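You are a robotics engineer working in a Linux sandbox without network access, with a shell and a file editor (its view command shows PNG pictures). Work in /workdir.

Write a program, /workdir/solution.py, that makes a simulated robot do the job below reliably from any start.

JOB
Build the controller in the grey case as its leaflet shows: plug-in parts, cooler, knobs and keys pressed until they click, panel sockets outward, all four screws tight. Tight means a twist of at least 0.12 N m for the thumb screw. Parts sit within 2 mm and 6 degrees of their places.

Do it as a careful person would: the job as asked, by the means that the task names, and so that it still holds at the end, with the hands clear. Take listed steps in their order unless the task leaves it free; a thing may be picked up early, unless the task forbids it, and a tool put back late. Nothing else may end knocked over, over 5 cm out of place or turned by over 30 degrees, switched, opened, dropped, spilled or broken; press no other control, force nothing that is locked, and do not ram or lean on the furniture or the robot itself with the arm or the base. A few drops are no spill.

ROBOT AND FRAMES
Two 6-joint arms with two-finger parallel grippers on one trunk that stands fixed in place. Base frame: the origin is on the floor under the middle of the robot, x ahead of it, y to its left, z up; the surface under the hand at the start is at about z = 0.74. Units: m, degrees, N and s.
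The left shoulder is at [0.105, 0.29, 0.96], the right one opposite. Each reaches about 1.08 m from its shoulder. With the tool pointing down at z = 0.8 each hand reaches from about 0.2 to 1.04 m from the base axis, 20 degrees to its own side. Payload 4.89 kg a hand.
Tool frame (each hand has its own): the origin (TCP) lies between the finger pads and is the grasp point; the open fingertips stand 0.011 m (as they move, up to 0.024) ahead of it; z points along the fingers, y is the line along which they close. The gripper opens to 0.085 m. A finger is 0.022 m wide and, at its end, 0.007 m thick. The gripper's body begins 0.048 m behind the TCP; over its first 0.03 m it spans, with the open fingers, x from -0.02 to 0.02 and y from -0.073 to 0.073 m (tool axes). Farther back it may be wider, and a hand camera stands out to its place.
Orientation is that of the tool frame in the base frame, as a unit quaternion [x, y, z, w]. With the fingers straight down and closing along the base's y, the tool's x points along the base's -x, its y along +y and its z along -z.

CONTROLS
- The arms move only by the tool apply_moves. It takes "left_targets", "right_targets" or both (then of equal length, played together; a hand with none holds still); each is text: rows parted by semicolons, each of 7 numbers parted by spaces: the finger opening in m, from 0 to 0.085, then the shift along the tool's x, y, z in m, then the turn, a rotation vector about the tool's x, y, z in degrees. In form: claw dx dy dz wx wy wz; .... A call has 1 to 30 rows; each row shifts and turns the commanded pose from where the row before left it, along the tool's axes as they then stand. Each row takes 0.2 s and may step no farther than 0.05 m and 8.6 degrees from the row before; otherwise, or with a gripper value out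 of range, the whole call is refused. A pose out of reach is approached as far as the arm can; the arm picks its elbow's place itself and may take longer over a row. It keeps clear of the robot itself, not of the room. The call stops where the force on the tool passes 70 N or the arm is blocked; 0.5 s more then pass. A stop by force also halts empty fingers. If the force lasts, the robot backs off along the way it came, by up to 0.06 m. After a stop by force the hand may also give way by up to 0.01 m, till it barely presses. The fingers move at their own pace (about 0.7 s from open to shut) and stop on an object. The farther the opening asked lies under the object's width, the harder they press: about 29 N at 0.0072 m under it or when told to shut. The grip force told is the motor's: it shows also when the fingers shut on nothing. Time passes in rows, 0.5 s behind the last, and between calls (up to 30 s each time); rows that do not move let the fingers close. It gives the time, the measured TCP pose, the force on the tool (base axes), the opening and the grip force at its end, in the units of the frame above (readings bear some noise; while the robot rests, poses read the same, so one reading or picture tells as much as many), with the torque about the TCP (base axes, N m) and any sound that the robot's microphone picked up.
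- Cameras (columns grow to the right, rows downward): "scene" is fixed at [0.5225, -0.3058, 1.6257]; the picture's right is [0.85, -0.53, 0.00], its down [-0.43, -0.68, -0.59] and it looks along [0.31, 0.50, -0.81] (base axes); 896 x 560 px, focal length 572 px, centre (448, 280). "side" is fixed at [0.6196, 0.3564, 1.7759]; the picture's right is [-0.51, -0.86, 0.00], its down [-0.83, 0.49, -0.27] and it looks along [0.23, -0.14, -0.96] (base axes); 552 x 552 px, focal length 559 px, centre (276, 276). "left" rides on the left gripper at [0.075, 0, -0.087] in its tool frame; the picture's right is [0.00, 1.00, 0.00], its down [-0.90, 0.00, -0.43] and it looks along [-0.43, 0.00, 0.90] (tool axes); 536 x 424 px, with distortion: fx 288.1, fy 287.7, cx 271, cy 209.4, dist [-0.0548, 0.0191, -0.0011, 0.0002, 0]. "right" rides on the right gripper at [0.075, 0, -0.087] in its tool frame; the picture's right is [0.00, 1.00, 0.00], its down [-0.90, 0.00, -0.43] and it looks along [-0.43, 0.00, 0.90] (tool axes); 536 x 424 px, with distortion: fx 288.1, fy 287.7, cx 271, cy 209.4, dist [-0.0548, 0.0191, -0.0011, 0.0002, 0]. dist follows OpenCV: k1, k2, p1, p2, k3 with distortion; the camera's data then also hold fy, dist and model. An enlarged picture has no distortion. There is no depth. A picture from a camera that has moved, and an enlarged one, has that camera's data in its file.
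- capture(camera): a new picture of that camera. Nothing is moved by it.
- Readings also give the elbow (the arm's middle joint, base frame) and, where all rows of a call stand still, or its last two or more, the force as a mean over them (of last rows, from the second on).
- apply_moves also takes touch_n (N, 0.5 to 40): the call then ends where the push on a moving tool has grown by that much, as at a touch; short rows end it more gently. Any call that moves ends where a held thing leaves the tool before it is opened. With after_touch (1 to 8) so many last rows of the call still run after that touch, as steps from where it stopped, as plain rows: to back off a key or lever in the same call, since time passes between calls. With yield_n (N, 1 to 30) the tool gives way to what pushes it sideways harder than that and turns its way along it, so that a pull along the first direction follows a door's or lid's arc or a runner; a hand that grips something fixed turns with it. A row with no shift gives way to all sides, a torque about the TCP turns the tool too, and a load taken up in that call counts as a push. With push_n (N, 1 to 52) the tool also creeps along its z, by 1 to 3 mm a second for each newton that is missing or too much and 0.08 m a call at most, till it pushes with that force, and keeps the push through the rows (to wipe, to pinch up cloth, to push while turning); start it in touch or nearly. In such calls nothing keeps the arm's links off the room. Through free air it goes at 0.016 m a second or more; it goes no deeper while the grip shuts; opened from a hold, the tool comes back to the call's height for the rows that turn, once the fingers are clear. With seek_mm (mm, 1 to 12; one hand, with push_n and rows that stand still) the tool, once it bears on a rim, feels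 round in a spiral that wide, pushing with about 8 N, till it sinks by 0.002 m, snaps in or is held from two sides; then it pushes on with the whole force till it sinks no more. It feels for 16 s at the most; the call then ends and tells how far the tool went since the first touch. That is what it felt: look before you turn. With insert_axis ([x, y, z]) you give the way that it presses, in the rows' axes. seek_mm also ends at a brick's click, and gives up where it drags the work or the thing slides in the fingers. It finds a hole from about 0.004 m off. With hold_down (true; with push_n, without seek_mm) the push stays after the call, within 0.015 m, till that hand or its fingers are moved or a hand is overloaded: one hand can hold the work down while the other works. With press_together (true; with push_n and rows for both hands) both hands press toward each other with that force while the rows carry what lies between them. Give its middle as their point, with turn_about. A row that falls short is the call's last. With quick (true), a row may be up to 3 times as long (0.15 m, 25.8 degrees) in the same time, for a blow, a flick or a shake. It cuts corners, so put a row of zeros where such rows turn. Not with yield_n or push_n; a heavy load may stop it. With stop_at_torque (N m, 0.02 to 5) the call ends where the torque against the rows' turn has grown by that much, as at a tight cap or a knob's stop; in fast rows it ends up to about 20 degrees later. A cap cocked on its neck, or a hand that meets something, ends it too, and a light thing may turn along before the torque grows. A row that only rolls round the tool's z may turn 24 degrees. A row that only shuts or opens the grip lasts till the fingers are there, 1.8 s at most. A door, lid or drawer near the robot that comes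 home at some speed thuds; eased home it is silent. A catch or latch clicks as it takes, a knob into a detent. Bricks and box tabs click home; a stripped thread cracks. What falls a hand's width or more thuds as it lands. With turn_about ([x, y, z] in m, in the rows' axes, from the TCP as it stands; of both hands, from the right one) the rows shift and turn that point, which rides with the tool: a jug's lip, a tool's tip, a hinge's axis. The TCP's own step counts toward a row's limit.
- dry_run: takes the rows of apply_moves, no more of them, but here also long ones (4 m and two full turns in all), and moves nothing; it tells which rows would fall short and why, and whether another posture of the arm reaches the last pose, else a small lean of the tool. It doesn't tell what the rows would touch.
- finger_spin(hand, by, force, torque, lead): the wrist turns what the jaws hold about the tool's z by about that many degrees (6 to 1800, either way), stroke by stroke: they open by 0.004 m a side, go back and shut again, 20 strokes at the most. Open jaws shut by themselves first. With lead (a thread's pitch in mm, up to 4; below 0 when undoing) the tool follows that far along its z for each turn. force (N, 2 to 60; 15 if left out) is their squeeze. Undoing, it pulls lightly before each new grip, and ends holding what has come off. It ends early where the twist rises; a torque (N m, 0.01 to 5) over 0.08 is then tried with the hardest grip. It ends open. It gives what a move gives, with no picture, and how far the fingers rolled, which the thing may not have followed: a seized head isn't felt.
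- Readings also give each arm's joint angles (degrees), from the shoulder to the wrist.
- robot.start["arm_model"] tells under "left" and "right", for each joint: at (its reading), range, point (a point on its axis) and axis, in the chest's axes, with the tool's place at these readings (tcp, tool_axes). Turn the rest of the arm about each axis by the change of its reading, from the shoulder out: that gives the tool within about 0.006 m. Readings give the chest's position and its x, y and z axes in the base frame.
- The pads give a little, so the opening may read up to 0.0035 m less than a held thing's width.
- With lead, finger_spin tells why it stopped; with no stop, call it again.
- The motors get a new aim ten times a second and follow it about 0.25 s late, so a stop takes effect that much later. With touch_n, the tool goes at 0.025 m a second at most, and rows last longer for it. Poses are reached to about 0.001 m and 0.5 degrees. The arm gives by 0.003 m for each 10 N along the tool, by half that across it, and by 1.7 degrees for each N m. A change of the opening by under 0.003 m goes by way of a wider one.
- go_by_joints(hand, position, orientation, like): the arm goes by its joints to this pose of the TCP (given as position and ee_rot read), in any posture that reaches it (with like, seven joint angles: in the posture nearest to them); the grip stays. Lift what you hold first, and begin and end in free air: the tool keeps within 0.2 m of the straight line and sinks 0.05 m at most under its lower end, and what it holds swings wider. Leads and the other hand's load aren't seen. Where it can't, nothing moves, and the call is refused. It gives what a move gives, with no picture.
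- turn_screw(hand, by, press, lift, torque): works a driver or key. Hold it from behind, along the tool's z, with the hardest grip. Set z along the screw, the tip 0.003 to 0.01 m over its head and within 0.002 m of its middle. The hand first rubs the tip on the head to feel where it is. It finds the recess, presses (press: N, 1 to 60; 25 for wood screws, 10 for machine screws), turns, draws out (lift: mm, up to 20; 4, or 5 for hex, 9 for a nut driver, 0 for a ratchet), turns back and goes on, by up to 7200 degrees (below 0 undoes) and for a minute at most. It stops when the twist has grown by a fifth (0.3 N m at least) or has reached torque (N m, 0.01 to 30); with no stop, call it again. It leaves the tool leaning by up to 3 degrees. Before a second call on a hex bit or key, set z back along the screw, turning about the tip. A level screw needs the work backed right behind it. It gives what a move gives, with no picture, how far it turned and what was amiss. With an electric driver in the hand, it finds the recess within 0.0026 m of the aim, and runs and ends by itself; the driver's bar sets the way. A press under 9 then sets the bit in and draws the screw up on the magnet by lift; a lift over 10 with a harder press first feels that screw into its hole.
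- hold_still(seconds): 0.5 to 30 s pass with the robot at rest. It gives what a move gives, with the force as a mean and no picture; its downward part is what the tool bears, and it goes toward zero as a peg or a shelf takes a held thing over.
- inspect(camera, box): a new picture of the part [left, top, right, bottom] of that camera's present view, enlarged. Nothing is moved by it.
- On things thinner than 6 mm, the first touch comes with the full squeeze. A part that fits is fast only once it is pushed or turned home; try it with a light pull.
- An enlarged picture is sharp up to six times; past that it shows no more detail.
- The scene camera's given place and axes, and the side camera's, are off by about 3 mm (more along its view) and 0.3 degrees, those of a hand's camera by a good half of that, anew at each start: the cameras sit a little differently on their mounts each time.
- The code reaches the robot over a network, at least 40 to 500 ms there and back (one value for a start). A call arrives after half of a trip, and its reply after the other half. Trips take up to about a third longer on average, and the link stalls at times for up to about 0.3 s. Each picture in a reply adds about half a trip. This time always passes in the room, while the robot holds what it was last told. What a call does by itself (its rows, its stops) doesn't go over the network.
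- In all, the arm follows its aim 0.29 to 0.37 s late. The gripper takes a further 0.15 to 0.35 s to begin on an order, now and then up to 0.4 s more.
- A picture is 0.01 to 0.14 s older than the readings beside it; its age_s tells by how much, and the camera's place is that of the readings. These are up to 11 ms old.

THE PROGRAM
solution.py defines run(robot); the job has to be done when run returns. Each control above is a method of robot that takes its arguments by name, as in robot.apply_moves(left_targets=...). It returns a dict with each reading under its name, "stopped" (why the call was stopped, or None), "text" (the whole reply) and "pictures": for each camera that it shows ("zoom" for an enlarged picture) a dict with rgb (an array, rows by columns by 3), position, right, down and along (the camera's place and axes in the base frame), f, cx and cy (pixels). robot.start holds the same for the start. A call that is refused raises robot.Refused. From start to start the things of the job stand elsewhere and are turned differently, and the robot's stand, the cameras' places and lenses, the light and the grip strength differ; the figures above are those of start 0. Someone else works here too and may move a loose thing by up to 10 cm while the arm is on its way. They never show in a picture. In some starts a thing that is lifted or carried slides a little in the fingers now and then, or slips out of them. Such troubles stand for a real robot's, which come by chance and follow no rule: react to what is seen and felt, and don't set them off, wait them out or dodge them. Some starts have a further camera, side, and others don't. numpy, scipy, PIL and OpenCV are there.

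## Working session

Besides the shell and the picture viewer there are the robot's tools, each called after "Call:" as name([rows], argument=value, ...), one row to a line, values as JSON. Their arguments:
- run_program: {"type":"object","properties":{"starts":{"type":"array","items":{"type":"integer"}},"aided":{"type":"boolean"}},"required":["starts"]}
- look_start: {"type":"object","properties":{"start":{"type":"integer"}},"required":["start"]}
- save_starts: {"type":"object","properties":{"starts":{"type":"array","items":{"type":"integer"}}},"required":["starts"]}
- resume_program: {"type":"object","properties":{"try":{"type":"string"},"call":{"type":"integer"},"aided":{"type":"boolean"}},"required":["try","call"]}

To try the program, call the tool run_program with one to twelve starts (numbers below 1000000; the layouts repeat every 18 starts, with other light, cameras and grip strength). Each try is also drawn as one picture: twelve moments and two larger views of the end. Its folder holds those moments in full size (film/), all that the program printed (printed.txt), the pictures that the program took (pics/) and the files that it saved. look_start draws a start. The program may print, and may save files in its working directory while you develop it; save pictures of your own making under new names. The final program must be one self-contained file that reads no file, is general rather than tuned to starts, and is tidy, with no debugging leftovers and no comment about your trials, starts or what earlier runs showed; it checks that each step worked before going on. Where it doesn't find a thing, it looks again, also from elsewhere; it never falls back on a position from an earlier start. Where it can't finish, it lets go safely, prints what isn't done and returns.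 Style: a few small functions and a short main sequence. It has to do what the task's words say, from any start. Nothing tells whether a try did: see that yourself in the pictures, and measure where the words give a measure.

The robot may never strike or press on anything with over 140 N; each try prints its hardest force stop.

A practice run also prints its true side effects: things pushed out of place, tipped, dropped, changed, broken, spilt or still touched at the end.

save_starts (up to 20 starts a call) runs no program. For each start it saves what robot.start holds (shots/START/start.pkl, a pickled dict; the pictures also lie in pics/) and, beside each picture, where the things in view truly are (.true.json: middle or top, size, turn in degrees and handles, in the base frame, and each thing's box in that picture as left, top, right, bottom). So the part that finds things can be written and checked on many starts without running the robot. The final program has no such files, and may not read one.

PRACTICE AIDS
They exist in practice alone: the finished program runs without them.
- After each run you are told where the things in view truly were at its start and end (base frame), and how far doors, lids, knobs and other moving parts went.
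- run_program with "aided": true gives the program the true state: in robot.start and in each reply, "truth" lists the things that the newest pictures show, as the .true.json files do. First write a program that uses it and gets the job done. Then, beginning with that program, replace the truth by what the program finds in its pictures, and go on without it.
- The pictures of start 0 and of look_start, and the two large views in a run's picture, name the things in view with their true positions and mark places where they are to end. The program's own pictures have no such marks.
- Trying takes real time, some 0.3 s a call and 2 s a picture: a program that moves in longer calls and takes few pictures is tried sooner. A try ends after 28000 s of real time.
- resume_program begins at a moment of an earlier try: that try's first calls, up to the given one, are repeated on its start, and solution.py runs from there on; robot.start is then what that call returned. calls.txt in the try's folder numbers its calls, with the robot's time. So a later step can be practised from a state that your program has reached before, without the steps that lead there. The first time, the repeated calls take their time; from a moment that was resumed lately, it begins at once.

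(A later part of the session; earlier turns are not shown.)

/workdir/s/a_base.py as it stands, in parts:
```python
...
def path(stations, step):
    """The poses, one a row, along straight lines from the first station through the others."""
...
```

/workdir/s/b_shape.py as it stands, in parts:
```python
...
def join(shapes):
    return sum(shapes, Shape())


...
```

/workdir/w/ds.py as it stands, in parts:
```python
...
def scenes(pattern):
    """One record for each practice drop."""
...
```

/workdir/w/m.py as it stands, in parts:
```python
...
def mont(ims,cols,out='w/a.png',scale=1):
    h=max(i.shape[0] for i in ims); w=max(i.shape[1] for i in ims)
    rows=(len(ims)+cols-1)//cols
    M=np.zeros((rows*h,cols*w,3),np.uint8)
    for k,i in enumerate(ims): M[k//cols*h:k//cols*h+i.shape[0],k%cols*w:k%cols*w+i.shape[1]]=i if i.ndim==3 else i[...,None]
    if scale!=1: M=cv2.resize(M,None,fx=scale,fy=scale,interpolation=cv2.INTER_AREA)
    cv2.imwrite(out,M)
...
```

```bash
cd /workdir; cat s/e_find.py s/f_bench.py
```

```text
PLAN = np.stack(np.meshgrid(np.arange(500, 1100, 3), np.arange(-300, 700, 3)), -1)


def plan(pictures, error, z):
    """The bench from straight above, each spot taken from the nearest picture that shows it."""
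    points = np.c_[PLAN.reshape(-1, 2), np.full(PLAN.size // 2, z)]
    image, nearest = np.zeros((len(points), 3), np.float32), np.full(len(points), np.inf)
    for picture in pictures:
        distance = norm(points - picture.pose[:3, 3], axis=1)
        use = picture.shows(points, error, Shape()) & (distance < nearest)
        image[use] = picture.sample(picture.project(points, error).reshape(PLAN.shape)).reshape(-1, 3)[use]
        nearest[use] = distance[use]
    return image.reshape(*PLAN.shape[:2], 3)


def colours(image):
    r, g, b = np.moveaxis(image + 1, -1, 0)
    return {'pink': r > 1.2 * g, 'green': (g > 1.06 * r) & (g > 1.04 * b),
            'grey': (r < 1.15 * g) & (b < 1.18 * r) & (g < 1.3 * r) & (g > 2)}


def likely_places(mask, size, z):
    """The few poses at which a rectangle of this size best covers the mask and has little of it around."""
    x, y = np.meshgrid(*[np.arange(-48, 49) * 3.0] * 2)
    yaws, scores = np.arange(-150, -29, 3), []
    for c, s in zip(np.cos(np.radians(yaws)), np.sin(np.radians(yaws))):
        out = np.maximum(abs(c * x + s * y) - size[0] / 2, abs(c * y - s * x) - size[1] / 2)
        kernel = np.select([out < -15, out < 0, out < 15], [0.5, 1, -1]).astype(np.float32)
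        scores.append(cv2.filter2D(mask.astype(np.float32), -1, kernel, borderType=cv2.BORDER_CONSTANT))
    best, turn = np.max(scores, 0), np.argmax(scores, 0)
    for _ in range(3):
        spot = np.unravel_index(best.argmax(), best.shape)
        yield frame(*PLAN[spot], z, yaws[turn[spot]])
        best[norm(PLAN - PLAN[spot], axis=2) < 90] = -np.inf


def change(before, after, error, z):
    """A plan of how much each spot differs between two pictures from the same place."""
    def excess(a, b):
        return norm(np.maximum(np.maximum(a - cv2.dilate(b, None), cv2.erode(b, None) - a), 0), axis=2)

    a, b = (plan([picture], error, z) for picture in (before, after))
    seen = cv2.erode(np.uint8(a.any(2) & b.any(2)), np.ones((9, 9))) > 0
    a, b = (cv2.GaussianBlur(image * 130 / np.median(image[seen]), (0, 0), 1) for image in (a, b))
    return np.sqrt(np.clip(np.maximum(excess(a, b), excess(b, a)) - 6, 0, 60)) * seen


def hot_spots(heat, radius):
    """The middles of the patches of about this radius, the hottest first."""
    heat = cv2.GaussianBlur(heat, (0, 0), radius / 7)
    while heat.max() > 0.25:
        spot = PLAN[np.unravel_index(heat.argmax(), heat.shape)]
        yield spot
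        heat[norm(PLAN - spot, axis=2) < radius + 12] = 0


class Bench:
    """The two hands and what is known about the things in front of them."""

    def __init__(self, robot):
        self.robot, self.things = robot, make_things()
        self.hand, self.helper = Hand(robot, 'left'), Hand(robot, 'right')
        self.error, self.table = np.zeros(7), TABLE

    def whole(self, thing):
        """The thing's shape with all that is on it."""
        return thing.shape + join(self.whole(t).at(t.offset) for t in self.things.values() if t.base is thing)

    def around(self, thing):
        """All else that may hide the thing."""
        return join(Shape(boxes=t.shape.boxes).at(t.pose) for t in self.things.values()
                    if t is not thing and t.root.offset is not None)

    def picture(self, points=None):
        """A picture of the hand's camera, enlarged to those of the points that are in view."""
        low, high = np.zeros(2), np.array([536, 424])
        if points is not None:
            seen = carried(inv(self.hand.at @ MOUNT), points)
            pixels = seen[:, :2] / np.maximum(seen[:, 2:], 1) * 288 + (271, 209)
            pixels = np.clip(pixels, 0, (536, 330))
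            half = high / 2 * np.clip(max((np.ptp(pixels, axis=0) + 30) / high), 0.25, 1)
            middle = np.clip((pixels.min(0) + pixels.max(0)) / 2, half, high - half)
            low, high = middle - half, middle + half
        reply = self.robot.inspect(camera='left', box=[int(v) for v in (*low, *high)])
        return Picture(reply['pictures']['zoom'], self.hand.gap)

    def travel(self, goal, opening=None):
        """Goes up, across above all things, and to the goal, without rolling the wrist past its end."""
        hand, safe = self.hand, self.table + 135
        way = [raised(pose, max(0, safe - pose[2, 3])) for pose in (hand.aim, goal)]
        yaws = [sum(posture(pose)[1:]) for pose in way]
        if np.ptp(yaws) > 150:
            way.insert(1, tool(*(way[0] + way[1])[:3, 3] / 2, np.mean(yaws)))
        elif norm(goal[:2, 3] - hand.aim[:2, 3]) < 15 and norm(between(hand.aim, goal)[3:]) < 10:
            way = []
        hand.opening = hand.opening if opening is None else opening
        poses = [within_reach(pose) for pose in path([hand.aim, *way, goal], 40)]
        if not play({hand: poses + poses[-1:]}):
            raise Trouble('the arm was stopped on its way')
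        if norm(between(hand.aim, hand.at)[:3]) > 6:
            hand.aim = hand.at
            hand.move(poses[-1], rest=1)

    def survey(self, *things):
        """Finds these things afresh in pictures from high above; looks from elsewhere if one is missed."""
        for x, z, lean in (700, 390, 3), (640, 400, 12), (740, 330, -2):
            pictures = []
            for y in sorted((450, 180, -60), key=lambda y: y * np.sign(180 - self.hand.at[1, 3])):
                self.travel(tool(x, y, self.table + z, 0, lean))
                pictures.append(self.picture())
            masks = colours(plan(pictures, self.error, self.table + 13))
            things = [thing for thing in things if not self.find(thing, pictures, masks[thing.colour])]
            if not things:
                return
        raise Trouble(f'the {things[0].name} is not to be seen')

    def find(self, thing, pictures, mask):
        for guess in likely_places(mask, thing.size, self.table + thing.level):
            pose, _, share = fit(pictures, self.whole(thing), guess, self.error, self.around(thing), reach=12)
            if share > 0.6:
                thing.offset = pose
                return True
        return False

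    def calibrate(self):
        """Learns how the camera sits on the hand, and the table's height, from four views of the board."""
        board, pictures = self.things['board'], []
        for yaw, lean, distance in (-90, 15, 230), (0, -10, 200), (90, 15, 230), (150, -5, 260):
            self.travel(viewpoint(carried(board.pose, (0, 0, 5)), yaw, lean, distance))
            pictures.append(self.picture(board.shape.at(board.pose).edges[:, :3]))
        doubt = [10, 10, 3, 0, 0, 5, 2, 2, 2, 0.3, 0.3, 0.3, 0.6]
        pose, error, share = fit(pictures, board.shape, board.pose, self.error, doubt=doubt, spans=(14, 10, 7, 5, 3, 3, 3))
        if share < 0.8:
            raise Trouble('the board does not look as it should')
        rise = pose[2, 3] - board.pose[2, 3]
        for thing in self.things.values():
            if thing.base is None:
                thing.offset = raised(thing.offset, rise)
        board.offset, self.error, self.table = pose, error, self.table + rise

    def look(self, thing, reach=14):
        """Corrects the thing's pose by a close picture; tells whether the thing is there."""
        picture = self.picture(thing.shape.at(thing.pose).edges[:, :3])
        pose, _, share = fit([picture], thing.shape, thing.pose, self.error, self.around(thing), reach=reach)
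        if share > 0.55:
            moved = thing.root if thing.base is getattr(thing, 'host', None) else thing
            moved.offset = moved.offset @ inv(moved.pose) @ pose @ inv(thing.pose) @ moved.pose
        return share > 0.55

    def hover(self, thing, spot, opening=None):
        """Goes to the spot, given in the thing's frame, and makes sure that the thing is still there."""
        for _ in range(3):
            self.travel(thing.pose @ spot, opening)
            if self.look(thing):
                return
            self.survey(thing.root)
        raise Trouble(f'the {thing.name} is not where it was seen')


def viewpoint(point, yaw, lean, distance):
    """The tool's pose whose camera looks at the point from this distance."""
    pose = tool(0, 0, 0, yaw, lean)
    return frame(*(point - carried(pose @ MOUNT, (0, 0, distance)))) @ pose
```

```bash
cd /workdir; cat s/g_act.py s/h_run.py; cat w/harness.py
```

```text
# ---------------------------------------------------------------- sliding things into reach

PARKED = tool(400, -500, 1050)


def slide(bench, thing, way, span, height, lean, force):
    """Holds the thing between the shut fingers of both hands, span apart, and slides it along the way."""
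    hands = {bench.hand: -1, bench.helper: 1}

    def hold(side, slack, rise=0):
        fingertip = frame(side * (span / 2 + slack), 0, height + rise, 90, roll=10 * side)
        return fingertip @ tool(0, 0, 0, 0, lean) @ frame(z=-tip(0))

    def go(slack, rise=0, step=40):
        if not play({hand: path([hand.aim, thing.pose @ hold(side, slack, rise)], step) for hand, side in hands.items()}):
            raise Trouble(f'a hand was stopped beside the {thing.name}')

    for hand in hands:
        hand.opening = 0
    go(7, 100)
    go(7, step=15)
    for squeeze in 2, 4, 5.5, 7:
        go(-squeeze)
        if sum((thing.pose[:3, 0] * side) @ hand.force for hand, side in hands.items()) > 2 * force:
            break
    poses = path([thing.pose, *way], 8)
    play({hand: [pose @ hold(side, -squeeze) for pose in poses] for hand, side in hands.items()})
    thing.offset = way[-1]
    go(7)
    go(7, 120)
    bench.helper.move(PARKED)


def outline(thing, pose, margin=0):
    return carried(pose, rim(0, 0, 0, *np.add(thing.size, 2 * margin)).edges[:, :3])


def bring_case(bench):
    case, board, cover = (bench.things[name] for name in ('case', 'board', 'cover'))
    y = (outline(board, board.pose)[:, 1].min() + outline(cover, cover.pose)[:, 1].max()) / 2
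    bench.hover(case, viewpoint(np.array([0, 0, 20]), 90, 8, 260))
    slide(bench, case, [frame(690, y, bench.table, -90)], 221.2, 36, 25, 11)


def lane(bench):
    """The poses by which the panel pad passes the cover to the room behind the case."""
    pad, cover = bench.things['panel pad'], bench.things['cover']
    (_, y, z), yaw = pad.pose[:3, 3], heading(pad.pose)

    def clear(pose):
        return not (abs(carried(inv(cover.pose), outline(pad, pose, 10))[:, :2]) < np.divide(cover.size, 2)).all(1).any()

    way = [pad.pose]
    for k in np.linspace(0, 1, 7)[1:]:
        poses = [frame(x, y + k * (150 - y), z, yaw + min(1, 2 * k) * (-90 - yaw)) for x in range(860, 1000, 5)]
        way.append(next(filter(clear, poses), poses[-1]))
    return way


def bring_panel_pad(bench):
    pad = bench.things['panel pad']
    bench.hover(pad, viewpoint(np.array([0, 0, 0]), 75, 18, 260))
    way = lane(bench)
    slide(bench, pad, way, 220.8, -6.5, 12, 8)
    return way


# ---------------------------------------------------------------- building in one part

def take_hold(bench, part):
    hand = bench.hand
    source = part.base or part
    bench.hover(source, raised(inv(source.pose) @ part.pose @ part.grasp, 55), part.width + 7)
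    if part.base:
        bench.look(part)
    grasp = part.pose @ part.grasp
    hand.move(raised(grasp, 22))
    hand.settle(raised(grasp, 21), 0.7)
    if not hand.move(grasp, touch_n=5):
        raise Trouble(f'the fingers met something over the {part.name}')
    hand.grip(0)
    note('grasp', between(grasp, hand.at))


def fetch(bench, part):
    hand = bench.hand
    take_hold(bench, part)
    miss = between(part.pose @ part.grasp, hand.at) * [1, 0, 1, 0, 1, 0]
    part.base, part.offset = hand, inv(part.grasp @ twist(miss))
    in_hand(bench, part)
    hand.move(raised(hand.aim, 15), step=5)


def in_hand(bench, part):
    shape = part.shape.at(part.offset)
    picture = bench.picture(shape.at(bench.hand.at).edges[:, :3])
    large = part.name in ('board', 'cover')
    doubt = [3, 1, 3, 1, 3, 1] if large else [1, 1, 0, 0, 0, 0]
    pose, _, share = fit([picture], shape, picture.tool, bench.error, doubt=doubt, spans=(10, 7, 5, 3, 3))
    if share > 0.6:
        part.offset = inv(picture.tool) @ pose @ part.offset


def bring_parts_pad(bench):
    """Draws the pad nearer by the power brick, which sits in its middle, if its far row is hard to reach."""
    hand, pad, brick = bench.hand, bench.things['parts pad'], bench.things['power brick']
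    far = max(norm(t.pose[:2, 3] - SHOULDER[:2]) for t in bench.things.values() if t.base is pad)
    if far > 890:
        take_hold(bench, brick)
        shift = frame(-min(far - 885, 40))
        hand.move(shift @ hand.aim, step=5, rest=1)
        pad.offset = shift @ pad.offset
        hand.grip(brick.width + 9)
        hand.move(raised(hand.aim, 40))


def place(bench, part):
    hand, host = bench.hand, part.host
    if part.name != 'cover':
        bench.hover(host, raised(part.seat @ inv(part.offset), 62))
    else:
        bench.travel(host.pose @ raised(part.seat @ inv(part.offset), 62))
    in_hand(bench, part)
    goal = host.pose @ part.seat @ inv(part.offset)
    if part.name == 'fan':
        hand.move(raised(host.pose @ frame(-3) @ part.seat @ inv(part.offset), 62))
        hand.move(raised(host.pose @ frame(-3) @ part.seat @ inv(part.offset), part.lead + 4), step=15)
    else:
        hand.move(raised(goal, part.lead + 5), step=15)
    hand.settle(raised(goal, part.lead + 3))
    note('over', between(goal, hand.at))
    clicks = hand.clicks
    short = hand.push(10, goal)
    note('light', between(goal, hand.at), hand.clicks - clicks)
    if short > max(part.lead - 2, 5) or (not part.press and short > (6 if part.name.startswith('screw') else 2)):
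        short = hand.push(12, goal, seek_mm=3)
        note('seek', between(goal, hand.at), hand.clicks - clicks)
    for force in 15, 20:
        if part.press and hand.clicks == clicks:
            short = hand.push(force, goal)
            note('hard', force, between(goal, hand.at), hand.clicks - clicks)
    if part.name.startswith('screw'):
        for i in range(5):
            hand.read(bench.robot.finger_spin(hand='left', by=1800, torque=0.18, lead=0.7))
            hand.aim = hand.at
            note('spin', between(goal, hand.at))
            if hand.stopped:
                break
    part.base, part.offset = host, part.seat
    hand.grip(part.width + 8)
    if part.press and hand.clicks == clicks:
        top = part.pose @ frame(*part.grasp[:2, 3]) @ tool(0, 0, tip(0), heading(part.grasp) + 180)
        hand.move(raised(top, 12), rest=1)
        hand.grip(0)
        hand.push(35, top)
        note('top', between(top, hand.at), hand.clicks - clicks)
    hand.move(raised(hand.aim, 50), rest=1)
    bench.look(part)


def run(robot):
    bench = Bench(robot)
    things = bench.things
    bench.helper.move(PARKED)
    bench.survey(*[thing for thing in things.values() if thing.base is None])
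    bench.calibrate()
    bring_case(bench)
    for part in things.values():
        if isinstance(part, Part):
            if part.name == 'power brick':
                bring_parts_pad(bench)
            if part.name == 'black panel':
                way = bring_panel_pad(bench)
            if part.name == 'cover':
                bench.hover(part.host, viewpoint(np.array([0, 0, 40]), 90, 0, 230))
            fetch(bench, part)
            place(bench, part)
    pad = things['panel pad']
    bench.hover(pad, viewpoint(np.array([0, 0, 0]), 75, 18, 260))
    slide(bench, pad, way[::-1], 220.8, -6.5, 12, 8)
    bench.survey(pad)
    note('pad', between(way[0], pad.pose))


# ---- development harness
import time as _time, pickle as _pickle, sys as _sys
np.set_printoptions(precision=2, suppress=True, linewidth=220)
class _Log:
    n = 0; t = 0; lines = []; robot = None; pic = 0; bench = None; truth = None
def note(*a):
    _Log.lines.append(f'[{_Log.n} {_Log.t:.0f}s] ' + ' '.join(str(x) for x in a))
    with open('log.txt', 'a') as f: f.write(_Log.lines[-1] + '\n')
class _Proxy:
    def __init__(s, r): s._r = r; s.start = r.start; s.Refused = r.Refused
    def __getattr__(s, name):
        def call(**kw):
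            r = getattr(s._r, name)(**kw); _Log.n += 1; _Log.t = r.get('time', _Log.t); _Log.truth = r.get('truth') or _Log.truth
            if 'left_position' in r:
                extra = [l[:500] for l in r['text'].split('\n') if l and not l.startswith(('left_', 'right_', 'time', 'chest', 'left joints', 'right joints'))]
                opts = {k: v for k, v in kw.items() if 'targets' not in k}
                rows = kw.get('left_targets', kw.get('right_targets', '')).count(';') + 1
                note('   .', name[:6], rows, opts or '', np.array(r['left_position']) * 1e3, 'f', np.array(r['left_ft_force']), f"g {r['left_finger_gap']*1e3:.1f}/{r['left_grasp_force']:.0f}", *(['R', np.array(r['right_position']) * 1e3, np.array(r['right_ft_force'])] if 'right_targets' in kw else []), *extra)
            return r
        return call
_play = play
def play(paths, **o):
    ok = _play(paths, **o); h = _Log.bench.hand
    if h in paths and ok and 'push_n' not in o: note('      e', between(paths[h][-1], h.at), len(paths[h]))
    return ok
_fit = fit
def fit(pictures, shape, pose, error, around=Shape(), **kw):
    out = _fit(pictures, shape, pose, error, around, **kw)
    who = _sys._getframe(1).f_code.co_name
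    note('  fit', who, between(pose, out[0]), f'{out[2]:.2f}', out[1] if who == 'calibrate' else '')
    p = pictures[-1]; im = np.clip(p.image[..., ::-1], 0, 255).astype(np.uint8).copy(); S = shape.at(out[0]); k = p.shows(S.edges[:, :3], out[1], around + S)
    if k.any():
        o, h = peaks(profiles(p, shape, out[0], out[1], around, 3)[0])
        for u, oo, hh in zip(p.project(S.edges[k, :3], out[1]), o, h): cv2.circle(im, (int(u[0] * 8), int(u[1] * 8)), 9, (0, 255, 0) if abs(oo) < 1 and hh > 3 else (0, 0, 255), -1, cv2.LINE_AA, 3)
    cv2.imwrite(f'fit{_Log.n:04d}_{who}.jpg', im)
    with open(f'fit{_Log.n:04d}_{who}.pkl', 'wb') as f: _pickle.dump(dict(edges=shape.edges, boxes=shape.boxes, around=around.boxes, pose=pose, error=error, kw=kw, gap=_Log.bench.hand.gap, cam=[p.pose for p in pictures]), f)
    return out
def _state(b):
    return dict(things={n: (getattr(t.base, 'name', t.base and 'hand'), t.offset) for n, t in b.things.items()}, error=b.error, table=b.table, opening=b.hand.opening,
                extra={k: v for k, v in vars(b).items() if k in ('way', 'homes')})
def _restore(b, path):
    s = _pickle.load(open(path, 'rb')); b.error, b.table, b.hand.opening = s['error'], s['table'], s['opening']; vars(b).update(s['extra'])
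    for n, (base, off) in s['things'].items(): b.things[n].base, b.things[n].offset = (b.hand if base == 'hand' else b.things.get(base)), off
def _traced(f):
    def g(bench, *a, **k):
        note('==', f.__name__, *[x.name for x in a if hasattr(x, 'name')])
        with open(f'state{_Log.n:04d}.pkl', 'wb') as o: _pickle.dump(_state(bench), o)
        return f(bench, *a, **k)
    return g
for _n in ('fetch', 'place', 'slide', 'bring_panel_pad', 'build_in', 'recover', 'tighten', 'press_home'):
    if _n in globals(): globals()[_n] = _traced(globals()[_n])
_Bench = Bench
class Bench(_Bench):
    def __init__(s, robot): _Bench.__init__(s, robot); _Log.bench = s
_run = run
def run(robot):
    t0 = _time.time()
    try: globals().get('test', _run)(_Proxy(robot))
    except Trouble as e: print('TROUBLE', e); note('TROUBLE', e)
    note('real', round(_time.time() - t0))
```

```bash
cd /workdir; cat w/t11.py w/ds.py w/v2.py w/v4.py w/lg w/lc w/ed.py w/m.py; ls w/keep/021 w/keep/021/36 | head -40; du -sh runs w/keep
```

```text
import json as _json
TRUE={'board':'main board','battery':'backup battery','power brick':'power brick','relay':'plug-in relay','red card':'input card','blue card':'radio card','fan':'case fan','cooler':'processor cooler','black panel':'output panel','blue panel':'input panel','cover':'controller cover'}
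def _tname(n): return TRUE.get(n) or ('screw' if 'screw' in n else 'knob' if 'knob' in n else 'key')
def _things():
    t=_Log.truth
    return t['things'] if isinstance(t,dict) else t
def _overview(bench,tag):
    T=[];P={}
    for y in sorted((425,125),key=lambda y:abs(y-bench.hand.at[1,3])):
        bench.travel(tool(790,y,bench.table+390,-90),85); bench.hand.move(rest=1); P[y]=bench.picture(); note('DATA over',tag,y); T+=_things()
    return T,P
def _closeups(bench,part,p):
    big=part.name in('board','cover') or 'panel' in part.name
    r=130 if big else 42
    for yaw,lean in((-90,-20),(-100,12),(0,15),(100,12),(160,-3)):
        try: bench.travel(viewpoint(p,yaw,lean,300 if big else 230),85)
        except Trouble as e: note('TROUBLE',e); continue
        bench.picture(p+r*np.r_[np.eye(3),-np.eye(3)]); note('DATA close',part.name,'|',yaw)
def test(robot):
    bench=Bench(robot); things=bench.things; hand=bench.hand
    gone=set(); rng=np.random.default_rng(int(abs(robot.start['left_position'][0]*1e6+robot.start['right_position'][1]*1e7)))
    bench.helper.move(PARKED)
    bench.survey(*[t for t in things.values() if t.base is None])
    bench.calibrate(); bring_case(bench)
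    for part in [t for t in things.values() if isinstance(t,Part)]:
        try:
            if part.name=='power brick': bring_parts_pad(bench)
            if part.name=='black panel': bring_panel_pad(bench)
            T0,P0=_overview(bench,'before '+part.name+' |')
            if part.name=='cover': bench.hover(part.host,viewpoint(np.array([0,0,40]),90,0,230))
            home=part.pose; fetch(bench,part)
            drop=rng.random()<{'board':0.2,'cover':0.3,'screw 2':0.9,'screw 4':.9,'battery':.35,'fan':.8,'cooler':.8}.get(part.name,0.65) or part.host.name in gone
            if drop:
                a=raised(hand.aim,bench.table+135-hand.aim[2,3]); b=part.host.pose@part.seat@inv(part.offset); b=raised(b,bench.table+135-b[2,3])
                P=path([hand.aim,a,b],40); k=int(rng.integers(1,max(3,len(P)-3)))
                if k: play({hand:P[:k]})
                hand.opening=min(85,part.width+14); play({hand:P[k:]+P[-1:]*3})
            else: place(bench,part); continue
        except Trouble as e:
            note('TROUBLE',e)
            if part.base is not hand: 
                hand.move(raised(hand.aim,50)); continue
        gone.add(part.name); part.base,part.offset=(part.host,part.seat) if part.name in('board','cover') else (None,frame(0,0,0))
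        T1,P1=_overview(bench,'after '+part.name+' |')
        old=[np.array(t['centre']) for t in T0 if _tname(part.name) in t['name']]
        new=[t for t in T1 if _tname(part.name) in t['name']]
        t=max(new,key=lambda t:min(norm(np.array(t['centre'])-o) for o in old)) if new and old else None
        if t is None or ('screw' in part.name and min(norm(np.array(t['centre'])-o) for o in old)<.004):
            spots=[s for s in itertools.islice(hot_spots(sum(change(P0[y],P1[y],bench.error,bench.table+13) for y in P0),12),3) if norm(s-home[:2,3])>15]
            if not spots: note('DATA lost',part.name); continue
            t=dict(centre=[spots[0][0]/1e3,spots[0][1]/1e3,.765],guess=True)
        note('DATA truth',part.name,'|',_json.dumps(t))
        _pickle.dump(dict(_state(bench),T0=T0,T1=T1),open(f'drop{_Log.n:04d}.pkl','wb'))
        if t['centre'][2]>.73: _closeups(bench,part,np.array(t['centre'])*1000)
from off import *
import pickle,re
def scenes(pattern):
    """One record for each practice drop."""
    for d in sorted(glob.glob(pattern)):
        files=sorted(glob.glob(d+'/pics/*_zoom.json'),key=lambda f:int(os.path.basename(f).split('_')[0]))
        cams=dict(zip([int(l.split()[0]) for l in open(d+'/calls.txt') if 'inspect' in l],files))
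        R={}
        for l in open(d+'/log.txt'):
            m=re.match(r'\[(\d+) \d+s\] DATA (\w+) (.*) \| (.*)',l)
            if not m: continue
            n=int(m[1])
            if m[2]=='over':
                when,name=m[3].split(' ',1); R.setdefault(name,dict(name=name,dir=d,id=d[-2:]+' '+name,before=[],after=[],close=[]))[when].append(cams[n])
            if m[2]=='truth': R[m[3]].update(truth=json.loads(m[4]),state=pickle.load(open(f'{d}/drop{n:04d}.pkl','rb')))
            if m[2]=='close': R[m[3]]['close'].append(cams[n])
        yield from (r for r in R.values() if r['close'])
def load(f,gap=85):
    data=json.load(open(f)); data['rgb']=cv2.imread(f[:-4]+'png')[...,::-1]; p=Picture(data,gap); p.raw=data['rgb'][...,::-1].copy(); return p
from ds import *
ims=[]
for r in scenes('w/keep/021/*'):
    if any(k in r['name'] for k in sys.argv[1].split(',')):
        im=cv2.imread(r['close'][int(sys.argv[2])][:-4]+'png')
        c=float(sys.argv[3]); h,w=im.shape[:2]; im=im[int(h*c):int(h*(1-c)),int(w*c):int(w*(1-c))]; im=cv2.resize(im,(240,190),interpolation=cv2.INTER_AREA)
        cv2.putText(im,r['id']+(' ?' if 'guess' in r['truth'] else ''),(4,14),0,.5,(0,255,255),1); ims.append(im)
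print(len(ims)); mont(ims,8,'w/a.png')
from ds import *
for r in scenes(sys.argv[1]):
    B,A=[sorted([load(f) for f in r[k]],key=lambda p:p.tool[1,3]) for k in('before','after')]
    if any(abs(p.tool[2,3]-1130)>10 for p in A+B): continue
    e=r['state']['error']; H=np.maximum(*[change(b,a,e,753) for b,a in zip(B,A)])
    t=np.array(r['truth']['centre'])*1e3; R=96 if 'panel' in r['name'] else 20
    print(r['id'],t,[int(norm(c-t[:2])) for c in hot_spots(H,R)])
#!/bin/bash
# lg run [from] [to]: compact log
cd /workdir; awk -v a=${2:-0} -v b=${3:-99999} '{n=substr($1,2)+0; if (n>=a && n<=b) print}' runs/$1*/log.txt | sed -E 's/the force on the tool changed by as much as was asked; the commanded pose now lies on the row.s line, as far along as the tool got/TOUCH/; s/ +/ /g; s/\[ /[/g; s/apply_ //' | cut -c1-${W:-260}
#!/bin/bash
cd /workdir; W=420 w/lg "$@" | grep -v '\] e \[' | grep -v '\] \. [0-9]* \[[^{]* g [0-9.]*/[0-9]*$' | grep -v "'push_n': 1}" | grep -v "'touch_n': 5} \[.* g [0-9.]*/0$" | sed "s/stopped in row 6 (left hand): //; s/the left tool went since the first touch/went/; s/it sank and bears again, or is held from two sides; the commanded pose is.*/SANK/; s/'hand': 'left', //"
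def sub(p,a,b,new):
    p='/workdir/'+p; s=open(p).read(); i=s.index(a); j=s.index(b,i) if b else len(s); open(p,'w').write(s[:i]+new+s[j:])
def rep(p,a,new,n=1):
    p='/workdir/'+p; s=open(p).read(); assert a in s,a; assert n==0 or s.count(a)==n,(a,s.count(a)); open(p,'w').write(s.replace(a,new))
import sys,cv2,glob,numpy as np
def mont(ims,cols,out='w/a.png',scale=1):
    h=max(i.shape[0] for i in ims); w=max(i.shape[1] for i in ims)
    rows=(len(ims)+cols-1)//cols
    M=np.zeros((rows*h,cols*w,3),np.uint8)
    for k,i in enumerate(ims): M[k//cols*h:k//cols*h+i.shape[0],k%cols*w:k%cols*w+i.shape[1]]=i if i.ndim==3 else i[...,None]
    if scale!=1: M=cv2.resize(M,None,fx=scale,fy=scale,interpolation=cv2.INTER_AREA)
    cv2.imwrite(out,M)
if __name__=='__main__':
    d=glob.glob(f'runs/{int(sys.argv[1]):03d}_*')[0]; cols=int(sys.argv[2]); ims=[]; sc=1
    for a in sys.argv[3:]:
        if a[0]=='s': sc=float(a[1:]); continue
        for f in sorted(glob.glob(f'{d}/pics/{int(a):03d}_*.png')):
            im=cv2.imread(f); cv2.putText(im,a,(4,16),0,.55,(0,255,255),1); ims.append(im)
    mont(ims,cols,scale=sc)
w/keep/021:
36
37
38
39
40
41
42
44
47
51

w/keep/021/36:
calls.txt
drop0086.pkl
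drop0130.pkl
drop0209.pkl
drop0243.pkl
drop0280.pkl
drop0346.pkl
drop0386.pkl
drop0486.pkl
drop0521.pkl
drop0574.pkl
film
film.png
fit0007_find.jpg
fit0007_find.pkl
fit0015_calibrate.jpg
fit0015_calibrate.pkl
fit0017_look.jpg
fit0017_look.pkl
fit0034_look.jpg
fit0034_look.pkl
fit0042_in_hand.jpg
fit0042_in_hand.pkl
fit0045_look.jpg
fit0045_look.pkl
fit0046_in_hand.jpg
fit0046_in_hand.pkl
1.9G	runs
1.6G	w/keep
```

```bash
cd /workdir; for d in w/keep/021/*; do echo == $d; grep -v '^\[[0-9]* [0-9]*s\]    ' $d/log.txt | grep -v '  fit' | grep -i -B3 'met something' | cut -c1-200 | head -40; done
```

```text
== w/keep/021/36
[294 482s] DATA over before cooler | 125
[297 487s] DATA over before cooler | 425
[297 487s] == fetch cooler
[309 502s] TROUBLE the fingers met something over the cooler
--
[431 704s] DATA over before screw 1 | 125
[434 708s] DATA over before screw 1 | 425
[434 708s] == fetch screw 1
[442 719s] TROUBLE the fingers met something over the screw 1
[446 725s] DATA over before screw 2 | 125
[449 730s] DATA over before screw 2 | 425
[449 730s] == fetch screw 2
[459 742s] TROUBLE the fingers met something over the screw 2
--
[535 868s] DATA over before left knob | 125
[538 872s] DATA over before left knob | 425
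[538 872s] == fetch left knob
[544 881s] TROUBLE the fingers met something over the left knob
--
[588 950s] DATA over before red key | 125
[591 955s] DATA over before red key | 425
[591 955s] == fetch red key
[599 967s] TROUBLE the fingers met something over the red key
[603 973s] DATA over before green key | 425
[607 979s] DATA over before green key | 125
[607 979s] == fetch green key
[622 996s] TROUBLE the fingers met something over the green key
== w/keep/021/37
[634 1207s] DATA over before right knob | 125
[637 1212s] DATA over before right knob | 425
[637 1212s] == fetch right knob
[646 1224s] TROUBLE the fingers met something over the right knob
== w/keep/021/38
[555 1026s] DATA over before left knob | 125
[558 1030s] DATA over before left knob | 425
[558 1030s] == fetch left knob
[567 1041s] TROUBLE the fingers met something over the left knob
== w/keep/021/39
== w/keep/021/40
[684 1119s] DATA over before red key | 125
[687 1124s] DATA over before red key | 425
[687 1124s] == fetch red key
[696 1135s] TROUBLE the fingers met something over the red key
== w/keep/021/41
[654 1478s] DATA over before red key | 125
[657 1483s] DATA over before red key | 425
[657 1483s] == fetch red key
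[667 1499s] TROUBLE the fingers met something over the red key
[671 1505s] DATA over before green key | 425
[674 1510s] DATA over before green key | 125
[674 1510s] == fetch green key
[680 1521s] TROUBLE the fingers met something over the green key
== w/keep/021/42
[682 1546s] DATA over before green key | 425
[685 1551s] DATA over before green key | 125
[685 1551s] == fetch green key
[694 1565s] TROUBLE the fingers met something over the green key
== w/keep/021/44
== w/keep/021/47
[623 1375s] DATA over before red key | 125
[626 1381s] DATA over before red key | 425
[626 1381s] == fetch red key
[635 1398s] TROUBLE the fingers met something over the red key
== w/keep/021/51
[376 659s] DATA over before blue panel | 125
[379 664s] DATA over before blue panel | 425
[379 664s] == fetch blue panel
[388 675s] TROUBLE the fingers met something over the blue panel
--
[650 1115s] DATA over before red key | 125
[653 1120s] DATA over before red key | 425
[653 1120s] == fetch red key
[663 1133s] TROUBLE the fingers met something over the red key
[667 1140s] DATA over before green key | 425
[670 1144s] DATA over before green key | 125
[670 1144s] == fetch green key
[676 1154s] TROUBLE the fingers met something over the green key
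```

```bash
cd /workdir; W=230 w/lg 021_start40 687 696; W=230 w/lg 021_start37 637 646;  W=230 w/lg 021_start47 626 635; W=230 w/lg 021_start42 685 694; ls runs/021_start40/fit069* runs/021_start37/fit064* runs/021_start47/fit063* runs/021_start42/fit069*
```

```text
[687 1124s] DATA over before red key | 425
[687 1124s] == fetch red key
[688 1128s] . 13 [817.9 417.5 836.3] f [0.2 -1. 1.3] g 22.4/0
[688 1128s] e [1.11 0.69 0.57 0.1 -0.13 -0.11] 13
[689 1128s] fit look [0.07 -0.12 0. 0. 0. 0.06] 0.97 
[690 1128s] fit look [1.79 -2.23 0. 0. 0. 0. ] 0.20 
[691 1129s] . 1 [817.6 419.5 803.6] f [-0.1 0.1 0.9] g 22.4/0
[691 1129s] e [1.77 2.7 0.27 0.1 -0.13 0.06] 1
[692 1130s] . 1 [818.5 418.8 803. ] f [-0.4 -0.2 0.3] g 22.4/0
[692 1130s] e [0.74 2.22 0.57 -0.01 -0.11 0.06] 1
[693 1131s] . 1 [818.2 418.1 802.2] f [0.1 0.1 -0.3] g 22.4/0
[693 1131s] e [0.88 1.47 -0.03 -0.01 -0.11 0.06] 1
[694 1132s] . 1 [817.8 417.1 803.5] f [-0.3 0.2 0. ] g 22.4/0
[694 1132s] e [1.05 0.4 0.07 -0.01 -0.11 0.06] 1
[695 1133s] . 1 [818.9 416.7 802.5] f [0.1 -0.6 -0.6] g 22.4/0
[695 1133s] e [-0.11 0.25 -0.33 -0.01 -0.11 0.06] 1
[696 1135s] . 1 {'touch_n': 5} [819. 416.8 791.9] f [-0.7 -0.6 0.9] g 22.4/0 stopped in row 1 (left hand): TOUCH
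[696 1135s] TROUBLE the fingers met something over the red key
[637 1212s] DATA over before right knob | 425
[637 1212s] == fetch right knob
[638 1217s] . 15 [823.1 56.1 840.3] f [-0.9 -0.3 1.2] g 28.3/0
[638 1217s] e [-2.88 1.01 -2.09 -0.32 0.16 -0.17] 15
[639 1217s] fit look [0.12 0.15 0. 0. 0. 0.05] 0.77 
[640 1217s] fit look [1.84 -2.82 0. 0. 0. 0. ] 0.16 
[641 1219s] . 1 [823.2 57.8 804.7] f [0.3 -1.3 0.1] g 28.3/0
[641 1219s] e [-1.02 0.9 0.51 -0.24 0.24 -0.21] 1
[642 1220s] . 1 [823.2 57.8 804.7] f [-0.4 -1.2 0.4] g 28.3/0
[642 1220s] e [-1.02 0.9 0.21 -0.33 0.16 -0.21] 1
[643 1221s] . 1 [823.9 59.1 803.6] f [0.6 0. -0.9] g 28.3/0
[643 1221s] e [0.27 1.62 -0.09 -0.33 0.16 -0.21] 1
[644 1222s] . 1 [823. 59.7 806. ] f [0.6 0. -0.5] g 28.3/0
[644 1222s] e [0.88 0.73 -1.09 -0.33 0.16 -0.21] 1
[645 1223s] . 1 [822.5 58.7 803.4] f [0.3 -0.5 -0.6] g 28.3/0
[645 1223s] e [-0.11 0.22 0.11 0.4 0.08 -0.12] 1
[646 1224s] . 1 {'touch_n': 5} [822.6 58.5 793.7] f [0.2 -0.5 1.5] g 28.3/0 stopped in row 1 (left hand): TOUCH
[646 1224s] TROUBLE the fingers met something over the right knob
[626 1381s] DATA over before red key | 425
[626 1381s] == fetch red key
[627 1387s] . 18 [849.4 333. 837.1] f [0.1 0.1 -0.6] g 22.3/0
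[627 1387s] e [-1.28 0.38 -0.54 0.2 0.16 -0.14] 18
[628 1387s] fit look [-0.31 -0.02 0. 0. 0. 0.01] 0.98 
[629 1387s] fit look [1.95 1.12 0. 0. 0. -0. ] 0.88 
[630 1390s] . 1 [851.3 331.5 804.2] f [-0.4 -0.1 -0.5] g 22.3/0
[630 1390s] e [-1.28 -0.11 -0.64 0.22 0.05 -0.13] 1
[631 1392s] . 1 [851.1 331.7 804.3] f [0.2 0. -0.2] g 22.3/0
[631 1392s] e [-1.18 0.15 -1.04 0.22 0.05 -0.13] 1
[632 1393s] . 1 [851. 331.9 802.1] f [0. -0.5 0.6] g 22.3/0
[632 1393s] e [-1.17 0.38 -0.24 0.22 0.05 -0.13] 1
[633 1394s] . 1 [851.3 330.9 803.8] f [0.1 0.8 0.8] g 22.3/0
[633 1394s] e [-1.04 -0.66 -0.54 0.25 -0.06 -0.13] 1
[634 1395s] . 1 [850.3 330.7 802. ] f [0.1 -1.2 0.3] g 22.3/0
[634 1395s] e [-0.04 -0.43 -0.14 0.22 0.05 -0.13] 1
[635 1398s] . 1 {'touch_n': 5} [850.7 330.8 784.8] f [-0.2 -0.2 -0.2] g 22.3/0 stopped in row 1 (left hand): TOUCH
[635 1398s] TROUBLE the fingers met something over the red key
[685 1551s] DATA over before green key | 125
[685 1551s] == fetch green key
[686 1556s] . 17 [823.8 432. 835.3] f [-0.3 -1.1 0.4] g 21.9/0
[686 1556s] e [-1.04 2.45 2.02 -0.02 0.11 0.18] 17
[687 1556s] fit look [0.06 -0.32 0. 0. 0. -0.01] 1.00 
[688 1556s] fit look [-0.16 0.26 0. 0. 0. -0. ] 0.76 
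[689 1558s] . 1 [827.1 430.9 802.6] f [0.6 -0.1 0.3] g 21.9/0
[689 1558s] e [-3.89 0.27 1.72 -0.02 0.11 0.17] 1
[690 1560s] . 1 [826.5 430.1 802.9] f [0.3 -0.8 -1. ] g 21.9/0
[690 1560s] e [-3.07 -0.3 1.12 0. 0. 0.17] 1
[691 1561s] . 1 [825.7 430.4 801.7] f [0. -0.5 -0.9] g 21.9/0
[691 1561s] e [-2.4 0.23 0.92 0. 0. 0.17] 1
[692 1562s] . 1 [825.2 430.8 803.9] f [0.2 0.5 -0.2] g 21.9/0
[692 1562s] e [-2.06 0.77 0.12 0. 0. 0.17] 1
[693 1563s] . 1 [823.9 429.7 802.8] f [-0.6 -0.2 0.6] g 21.9/0
[693 1563s] e [-0.48 0.13 -0.18 0. 0. 0.17] 1
[694 1565s] . 1 {'touch_n': 5} [824. 429.6 791.1] f [0. 0. 1.7] g 21.9/0 stopped in row 1 (left hand): TOUCH
[694 1565s] TROUBLE the fingers met something over the green key
runs/021_start37/fit0640_look.jpg
runs/021_start37/fit0640_look.pkl
runs/021_start40/fit0690_look.jpg
runs/021_start40/fit0690_look.pklls: cannot access 'runs/021_start47/fit063*': No such file or directory
ls: cannot access 'runs/021_start42/fit069*': No such file or directory
```

```bash
cd /workdir; python3 - <<'E'
import sys; sys.path.insert(0,'w')
from m import *
fs=['w/keep/021/40/fit0690_look.jpg','w/keep/021/37/fit0640_look.jpg','w/keep/021/47/fit0629_look.jpg','w/keep/021/42/fit0688_look.jpg']
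import os
for f in fs: print(f,os.path.exists(f))
mont([cv2.imread(f) for f in fs if os.path.exists(f)],2)
E
ls w/keep/021/47 | tail -30
```

```text
w/keep/021/40/fit0690_look.jpg True
w/keep/021/37/fit0640_look.jpg True
w/keep/021/47/fit0629_look.jpg True
w/keep/021/42/fit0688_look.jpg True
state0059.pkl
state0068.pkl
state0104.pkl
state0139.pkl
state0149.pkl
state0169.pkl
state0178.pkl
state0202.pkl
state0236.pkl
state0247.pkl
state0271.pkl
state0298.pkl
state0300.pkl
state0314.pkl
state0327.pkl
state0348.pkl
state0357.pkl
state0388.pkl
state0398.pkl
state0416.pkl
state0425.pkl
state0449.pkl
state0483.pkl
state0519.pkl
state0559.pkl
state0570.pkl
state0588.pkl
state0602.pkl
state0626.pkl
state0642.pkl
```

View /workdir/w/a.png

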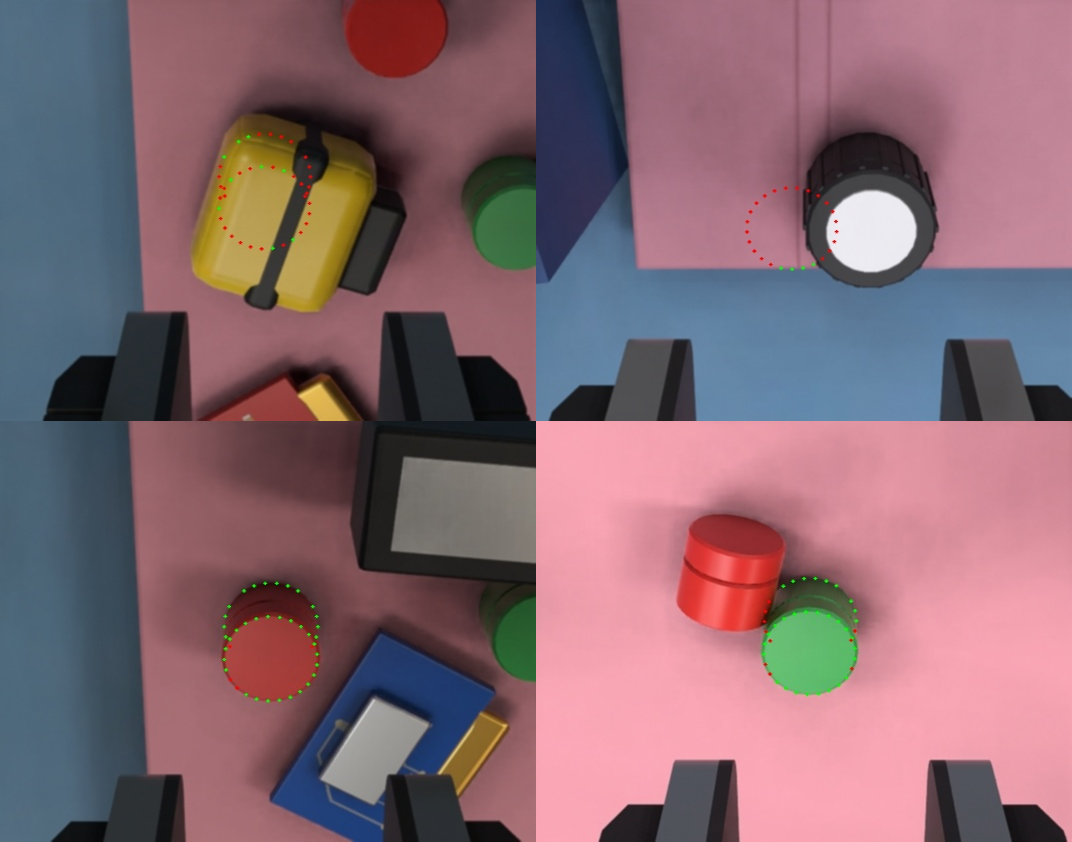

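```bash
cd /workdir; for s in 19:184 21:219 23:337 33:288 27:311; do a=${s%:*}; n=${s#*:}; echo "--- $a"; awk -v a=$((n-4)) -v b=$n '{n=substr($1,2)+0; if (n>=a && n<=b) print}' w/keep/019/$a/log.txt | grep -v '  e \[' | sed -E 's/ +/ /g' | cut -c1-250; done; grep -l "left the tool" w/keep/02*/*/log.txt; grep -h -B6 "left the tool" w/keep/02*/*/log.txt | grep -v '  e \[' | cut -c1-200 | head -40
```

```text
--- 19
[180 274s] . apply_ 1 {'touch_n': 5} [917.4 515.7 783.1] f [ 0.8 -0.2 -0.3] g 17.0/0
[181 276s] . apply_ 1 [917.3 516.2 783. ] f [-0.9 0.6 -0.1] g 8.1/28
[181 276s] grasp [ 0.28 -0.26 0.55 -0.13 0.09 -0.05]
[182 276s] fit in_hand [-0.65 -0.11 -0. -0. -0. 0. ] 0.74 
[183 278s] . apply_ 4 [918. 515.8 798.2] f [0.6 0.3 0. ] g 8.1/28
[183 278s] == place blue card
[184 280s] . apply_ 13 [843.3 405.4 874.4] f [ 1.1 1.7 -2.4] g 0.1/23 stopped in row 8 (left hand): the held thing left the tool; the commanded pose is now the measured one
[184 280s] TROUBLE the arm was stopped on its way
[184 280s] real 426
--- 21
[215 327s] . apply_ 1 {'touch_n': 5} [812.5 475.7 787.1] f [0.4 1. 0.8] g 30.7/0
[216 328s] . apply_ 1 [812.4 475.7 787.2] f [-0.9 0.3 0.4] g 22.0/26
[216 328s] grasp [ 0.45 0.28 -0.04 -0.14 0.09 0.13]
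[217 328s] fit in_hand [-0.49 -0.31 -0. 0. 0. 0. ] 0.53 
[218 330s] . apply_ 4 [812.3 475.6 803. ] f [ 0.3 0. -0.3] g 22.0/26
[218 330s] == place cooler
[219 333s] . apply_ 13 [724.5 263.4 873. ] f [ 1.1 1.8 -1.7] g 0.0/21 heard: thud stopped in row 10 (left hand): the held thing left the tool; the commanded pose is now the measured one
[219 333s] TROUBLE the arm was stopped on its way
[219 333s] real 507
--- 23
[333 554s] . apply_ 1 {'touch_n': 5} [871.1 147.5 797.6] f [-0.8 -1.2 -0.3] g 10.8/0
[334 556s] . apply_ 1 [871. 147.5 797.3] f [0.8 1.1 1.1] g 2.4/35
[334 556s] grasp [-1.22 1.35 -1.54 0.08 0.08 0.21]
[335 556s] fit in_hand [-0. -0.56 0. 0. -0. 0. ] 0.96 
[336 558s] . apply_ 4 [871.9 149.2 811.8] f [ 0.5 -0.3 -0.8] g 2.4/34
[336 558s] == place blue panel
[337 560s] . apply_ 11 [752.2 160.4 874.2] f [ 0.2 0.2 -2.1] g 0.0/33 stopped in row 7 (left hand): the held thing left the tool; the commanded pose is now the measured one
[337 560s] TROUBLE the arm was stopped on its way
[337 560s] real 847
--- 33
[284 434s] . apply_ 1 {'touch_n': 5} [875.7 151.1 794.5] f [1. 0.2 0.6] g 10.9/0
[285 435s] . apply_ 1 [876.1 151.4 794.3] f [ 1.7 -0.6 0.2] g 2.4/38
[285 435s] grasp [ 0.82 0.13 0.69 -0.33 -0.16 0.01]
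[286 435s] fit in_hand [ 0.54 -0.33 0. 0. -0. -0. ] 0.96 
[287 437s] . apply_ 4 [876. 150.7 809.2] f [ 0. 0. -1.1] g 2.4/38
[287 437s] == place blue panel
[288 439s] . apply_ 11 [748.7 168.7 870.1] f [ 1.7 -0.3 -2.5] g 0.2/35 stopped in row 8 (left hand): the held thing left the tool; the commanded pose is now the measured one
[288 439s] TROUBLE the arm was stopped on its way
[288 439s] real 714
--- 27
[307 437s] . apply_ 1 [871.1 148.2 816.7] f [0.3 0.5 0.5] g 10.6/0
[308 438s] . apply_ 1 {'touch_n': 5} [872. 150. 795.1] f [-0.6 -0.3 0.6] g 10.6/0
[309 440s] . apply_ 1 [871.9 150. 795.1] f [-0.8 0.3 0. ] g 2.4/22
[309 440s] grasp [0.91 0.35 0.41 0.08 0.08 0.1 ]
[310 440s] fit in_hand [-1.29 0.29 -0. -0. 0. 0. ] 1.00 
[311 442s] . apply_ 4 [872.1 150.4 811.3] f [-0.5 -0.3 0.2] g 0.0/22
[311 442s] == place blue panel
w/keep/020/47/log.txt
[555 1372s] grasp [ 0.04 -0.42  0.66  0.06  0.25 -0.14]
[556 1372s]   fit in_hand [ 0.92  0.31  0.    0.    0.   -0.  ] 0.74 
[557 1375s]    . apply_ 4  [848.5 334.1 797. ] f [0.5 0.4 0.1] g 14.5/40 stops so far: 2, the hardest at 70 N
[557 1375s] == place red key
[558 1377s]    . apply_ 16  [771.2 174.8 874.8] f [ 0.5 -0.3  0.2] g 0.0/28 stops so far: 2, the hardest at 70 N stopped in row 9 (left hand): the held thing left the tool; the commanded pose is now t
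```

```bash
cd /workdir; cat w/off.py; cat > w/v6.py <<'E'
from ds import *
ims=[]
R={r['id']:r for r in scenes('w/keep/021/*')}
if sys.argv[1]=='list':
    by={}
    for k,r in R.items(): by.setdefault(r['name'].rstrip(' 1234'),[]).append(f"{k[:2]}{k[-1] if 'screw' in k else ''}:{r['truth'].get('tilt_deg',r['truth'].get('tilt','?'))}")
    for k,v in by.items(): print(k,' '.join(v))
    print(list(R.values())[0]['truth'])
else:
  c=float(sys.argv[2]); cols=int(sys.argv[3]); W=int(sys.argv[4])
  for a in sys.argv[1].split(','):
    k,vs=a.split(':')
    for v in vs:
        im=cv2.imread(R[k]['close'][int(v)][:-4]+'png'); h,w=im.shape[:2]; im=im[int(h*c):int(h*(1-c)),int(w*c):int(w*(1-c))]; im=cv2.resize(im,(W,int(W*.79)),interpolation=cv2.INTER_AREA)
        im=np.uint8(255*(im/255.)**.7)
        cv2.putText(im,k+' '+v,(4,14),0,.45,(0,255,255),1); ims.append(im)
  mont(ims,cols,'w/a.png')
E
cd w && cd .. && PYTHONPATH=w python3 w/v6.py list
```

```text
import glob,json,sys,os,time
sys.path.insert(0,'/workdir/w')
for _f in sorted(glob.glob('/workdir/s/[a-e]_*.py')): exec(open(_f).read())
from m import mont
np.set_printoptions(precision=2,suppress=True,linewidth=200)
def pics(d,gaps=None):
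    out=[]
    for i,f in enumerate(sorted(glob.glob(d+'/*_zoom.png'))):
        data=json.load(open(f[:-3]+'json')); data['rgb']=cv2.imread(f)[...,::-1]
        p=Picture(data,gaps(i) if gaps else 0); p.raw=data['rgb'][...,::-1].copy(); p.name=os.path.basename(f)[:3]; out.append(p)
    return out
def true(s,name,z=TABLE):
    t=[x for x in json.load(open(f'/workdir/shots/{s%18}/pics/000_side.true.json'))['things'] if x['name']==name][0]
    return frame(t['centre'][0]*1e3,t['centre'][1]*1e3,z,t['yaw'])
def draw(p,shape,pose,error,around=Shape(),im=None):
    im=p.raw.copy() if im is None else im; S=shape.at(pose); k=p.shows(S.edges[:,:3],error,around+S)
    if not k.any(): return im
    c,_=profiles(p,shape,pose,error,around,3); o,h=peaks(c)
    for u,oo,hh in zip(p.project(S.edges[k,:3],error),o,h): cv2.circle(im,(int(u[0]*8),int(u[1]*8)),9,(0,255,0) if abs(oo)<1 and hh>3 else (0,0,255),-1,cv2.LINE_AA,3)
    return im
def xyz(T): return np.r_[T[:3,3],heading(T)]
G13=lambda i:0 if i<9 else 36
CAL=np.array([10,10,3,0,0,5,2,2,2,.3,.3,.3,.6])Traceback (most recent call last):
  File "/workdir/w/v6.py", line 1, in <module>
    from ds import *
  File "/workdir/w/ds.py", line 1, in <module>
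    from off import *
  File "/workdir/w/off.py", line 3, in <module>
    for _f in sorted(glob.glob('/workdir/s/[a-e]_*.py')): exec(open(_f).read())
                                                          ~~~~^^^^^^^^^^^^^^^^^
  File "<string>", line 9, in <module>
ModuleNotFoundError: No module named 'cv2'
```

```bash
cd /workdir; python3 w/v6.py list
```

```text
battery 36:90 39:90 40:90 41:90 44:90 51:90
power brick 36:180 37:90 39:90 40:90 42:90 44:0 47:0 51:0
red card 36:90 37:90 40:90 41:90 42:90 44:90 51:90
blue card 36:92 38:90 39:90 40:90 41:90 44:90 47:90 51:93
fan 36:0 39:90 40:90 41:0 42:109 44:90 51:90
black panel 36:96 37:90 38:90 39:14 40:111 41:109 44:90 51:18
blue panel 36:72 37:15 38:34 39:128 41:88
screw 363:? 364:? 371:90 372:180 374:? 382:122 383:? 384:? 401:90 402:90 403:90 404:90 412:180 413:? 414:? 421:180 422:90 441:90 442:90 443:? 444:? 472:90 473:? 474:? 511:90 512:90 513:? 514:?
right knob 36:? 38:? 39:? 41:? 42:? 44:?
relay 37:0 39:90 40:90 44:90 51:0
cooler 37:0 38:0 39:119 40:180 41:0 42:0 44:90 47:0 51:90
left knob 37:? 39:? 41:? 42:? 44:? 51:?
red key 37:0 39:0 42:86 44:180
green key 37:90 38:180 39:0 44:90 47:0
board 40:6 44:0 51:22
cover 44:5
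{'name': 'backup battery', 'centre': [0.781, 0.398, 0.754], 'size': [0.029, 0.015, 0.031], 'yaw': -67.0, 'tilt': 90, 'foot_top_z': [0.74, 0.769]}
```

```bash
cd /workdir; python3 w/v6.py "36 battery:02,44 battery:13,36 power brick:02,39 power brick:13,39 relay:02,44 relay:13,37 red card:02,39 blue card:13" 0.25 4 330
```

```text
(no output)
```

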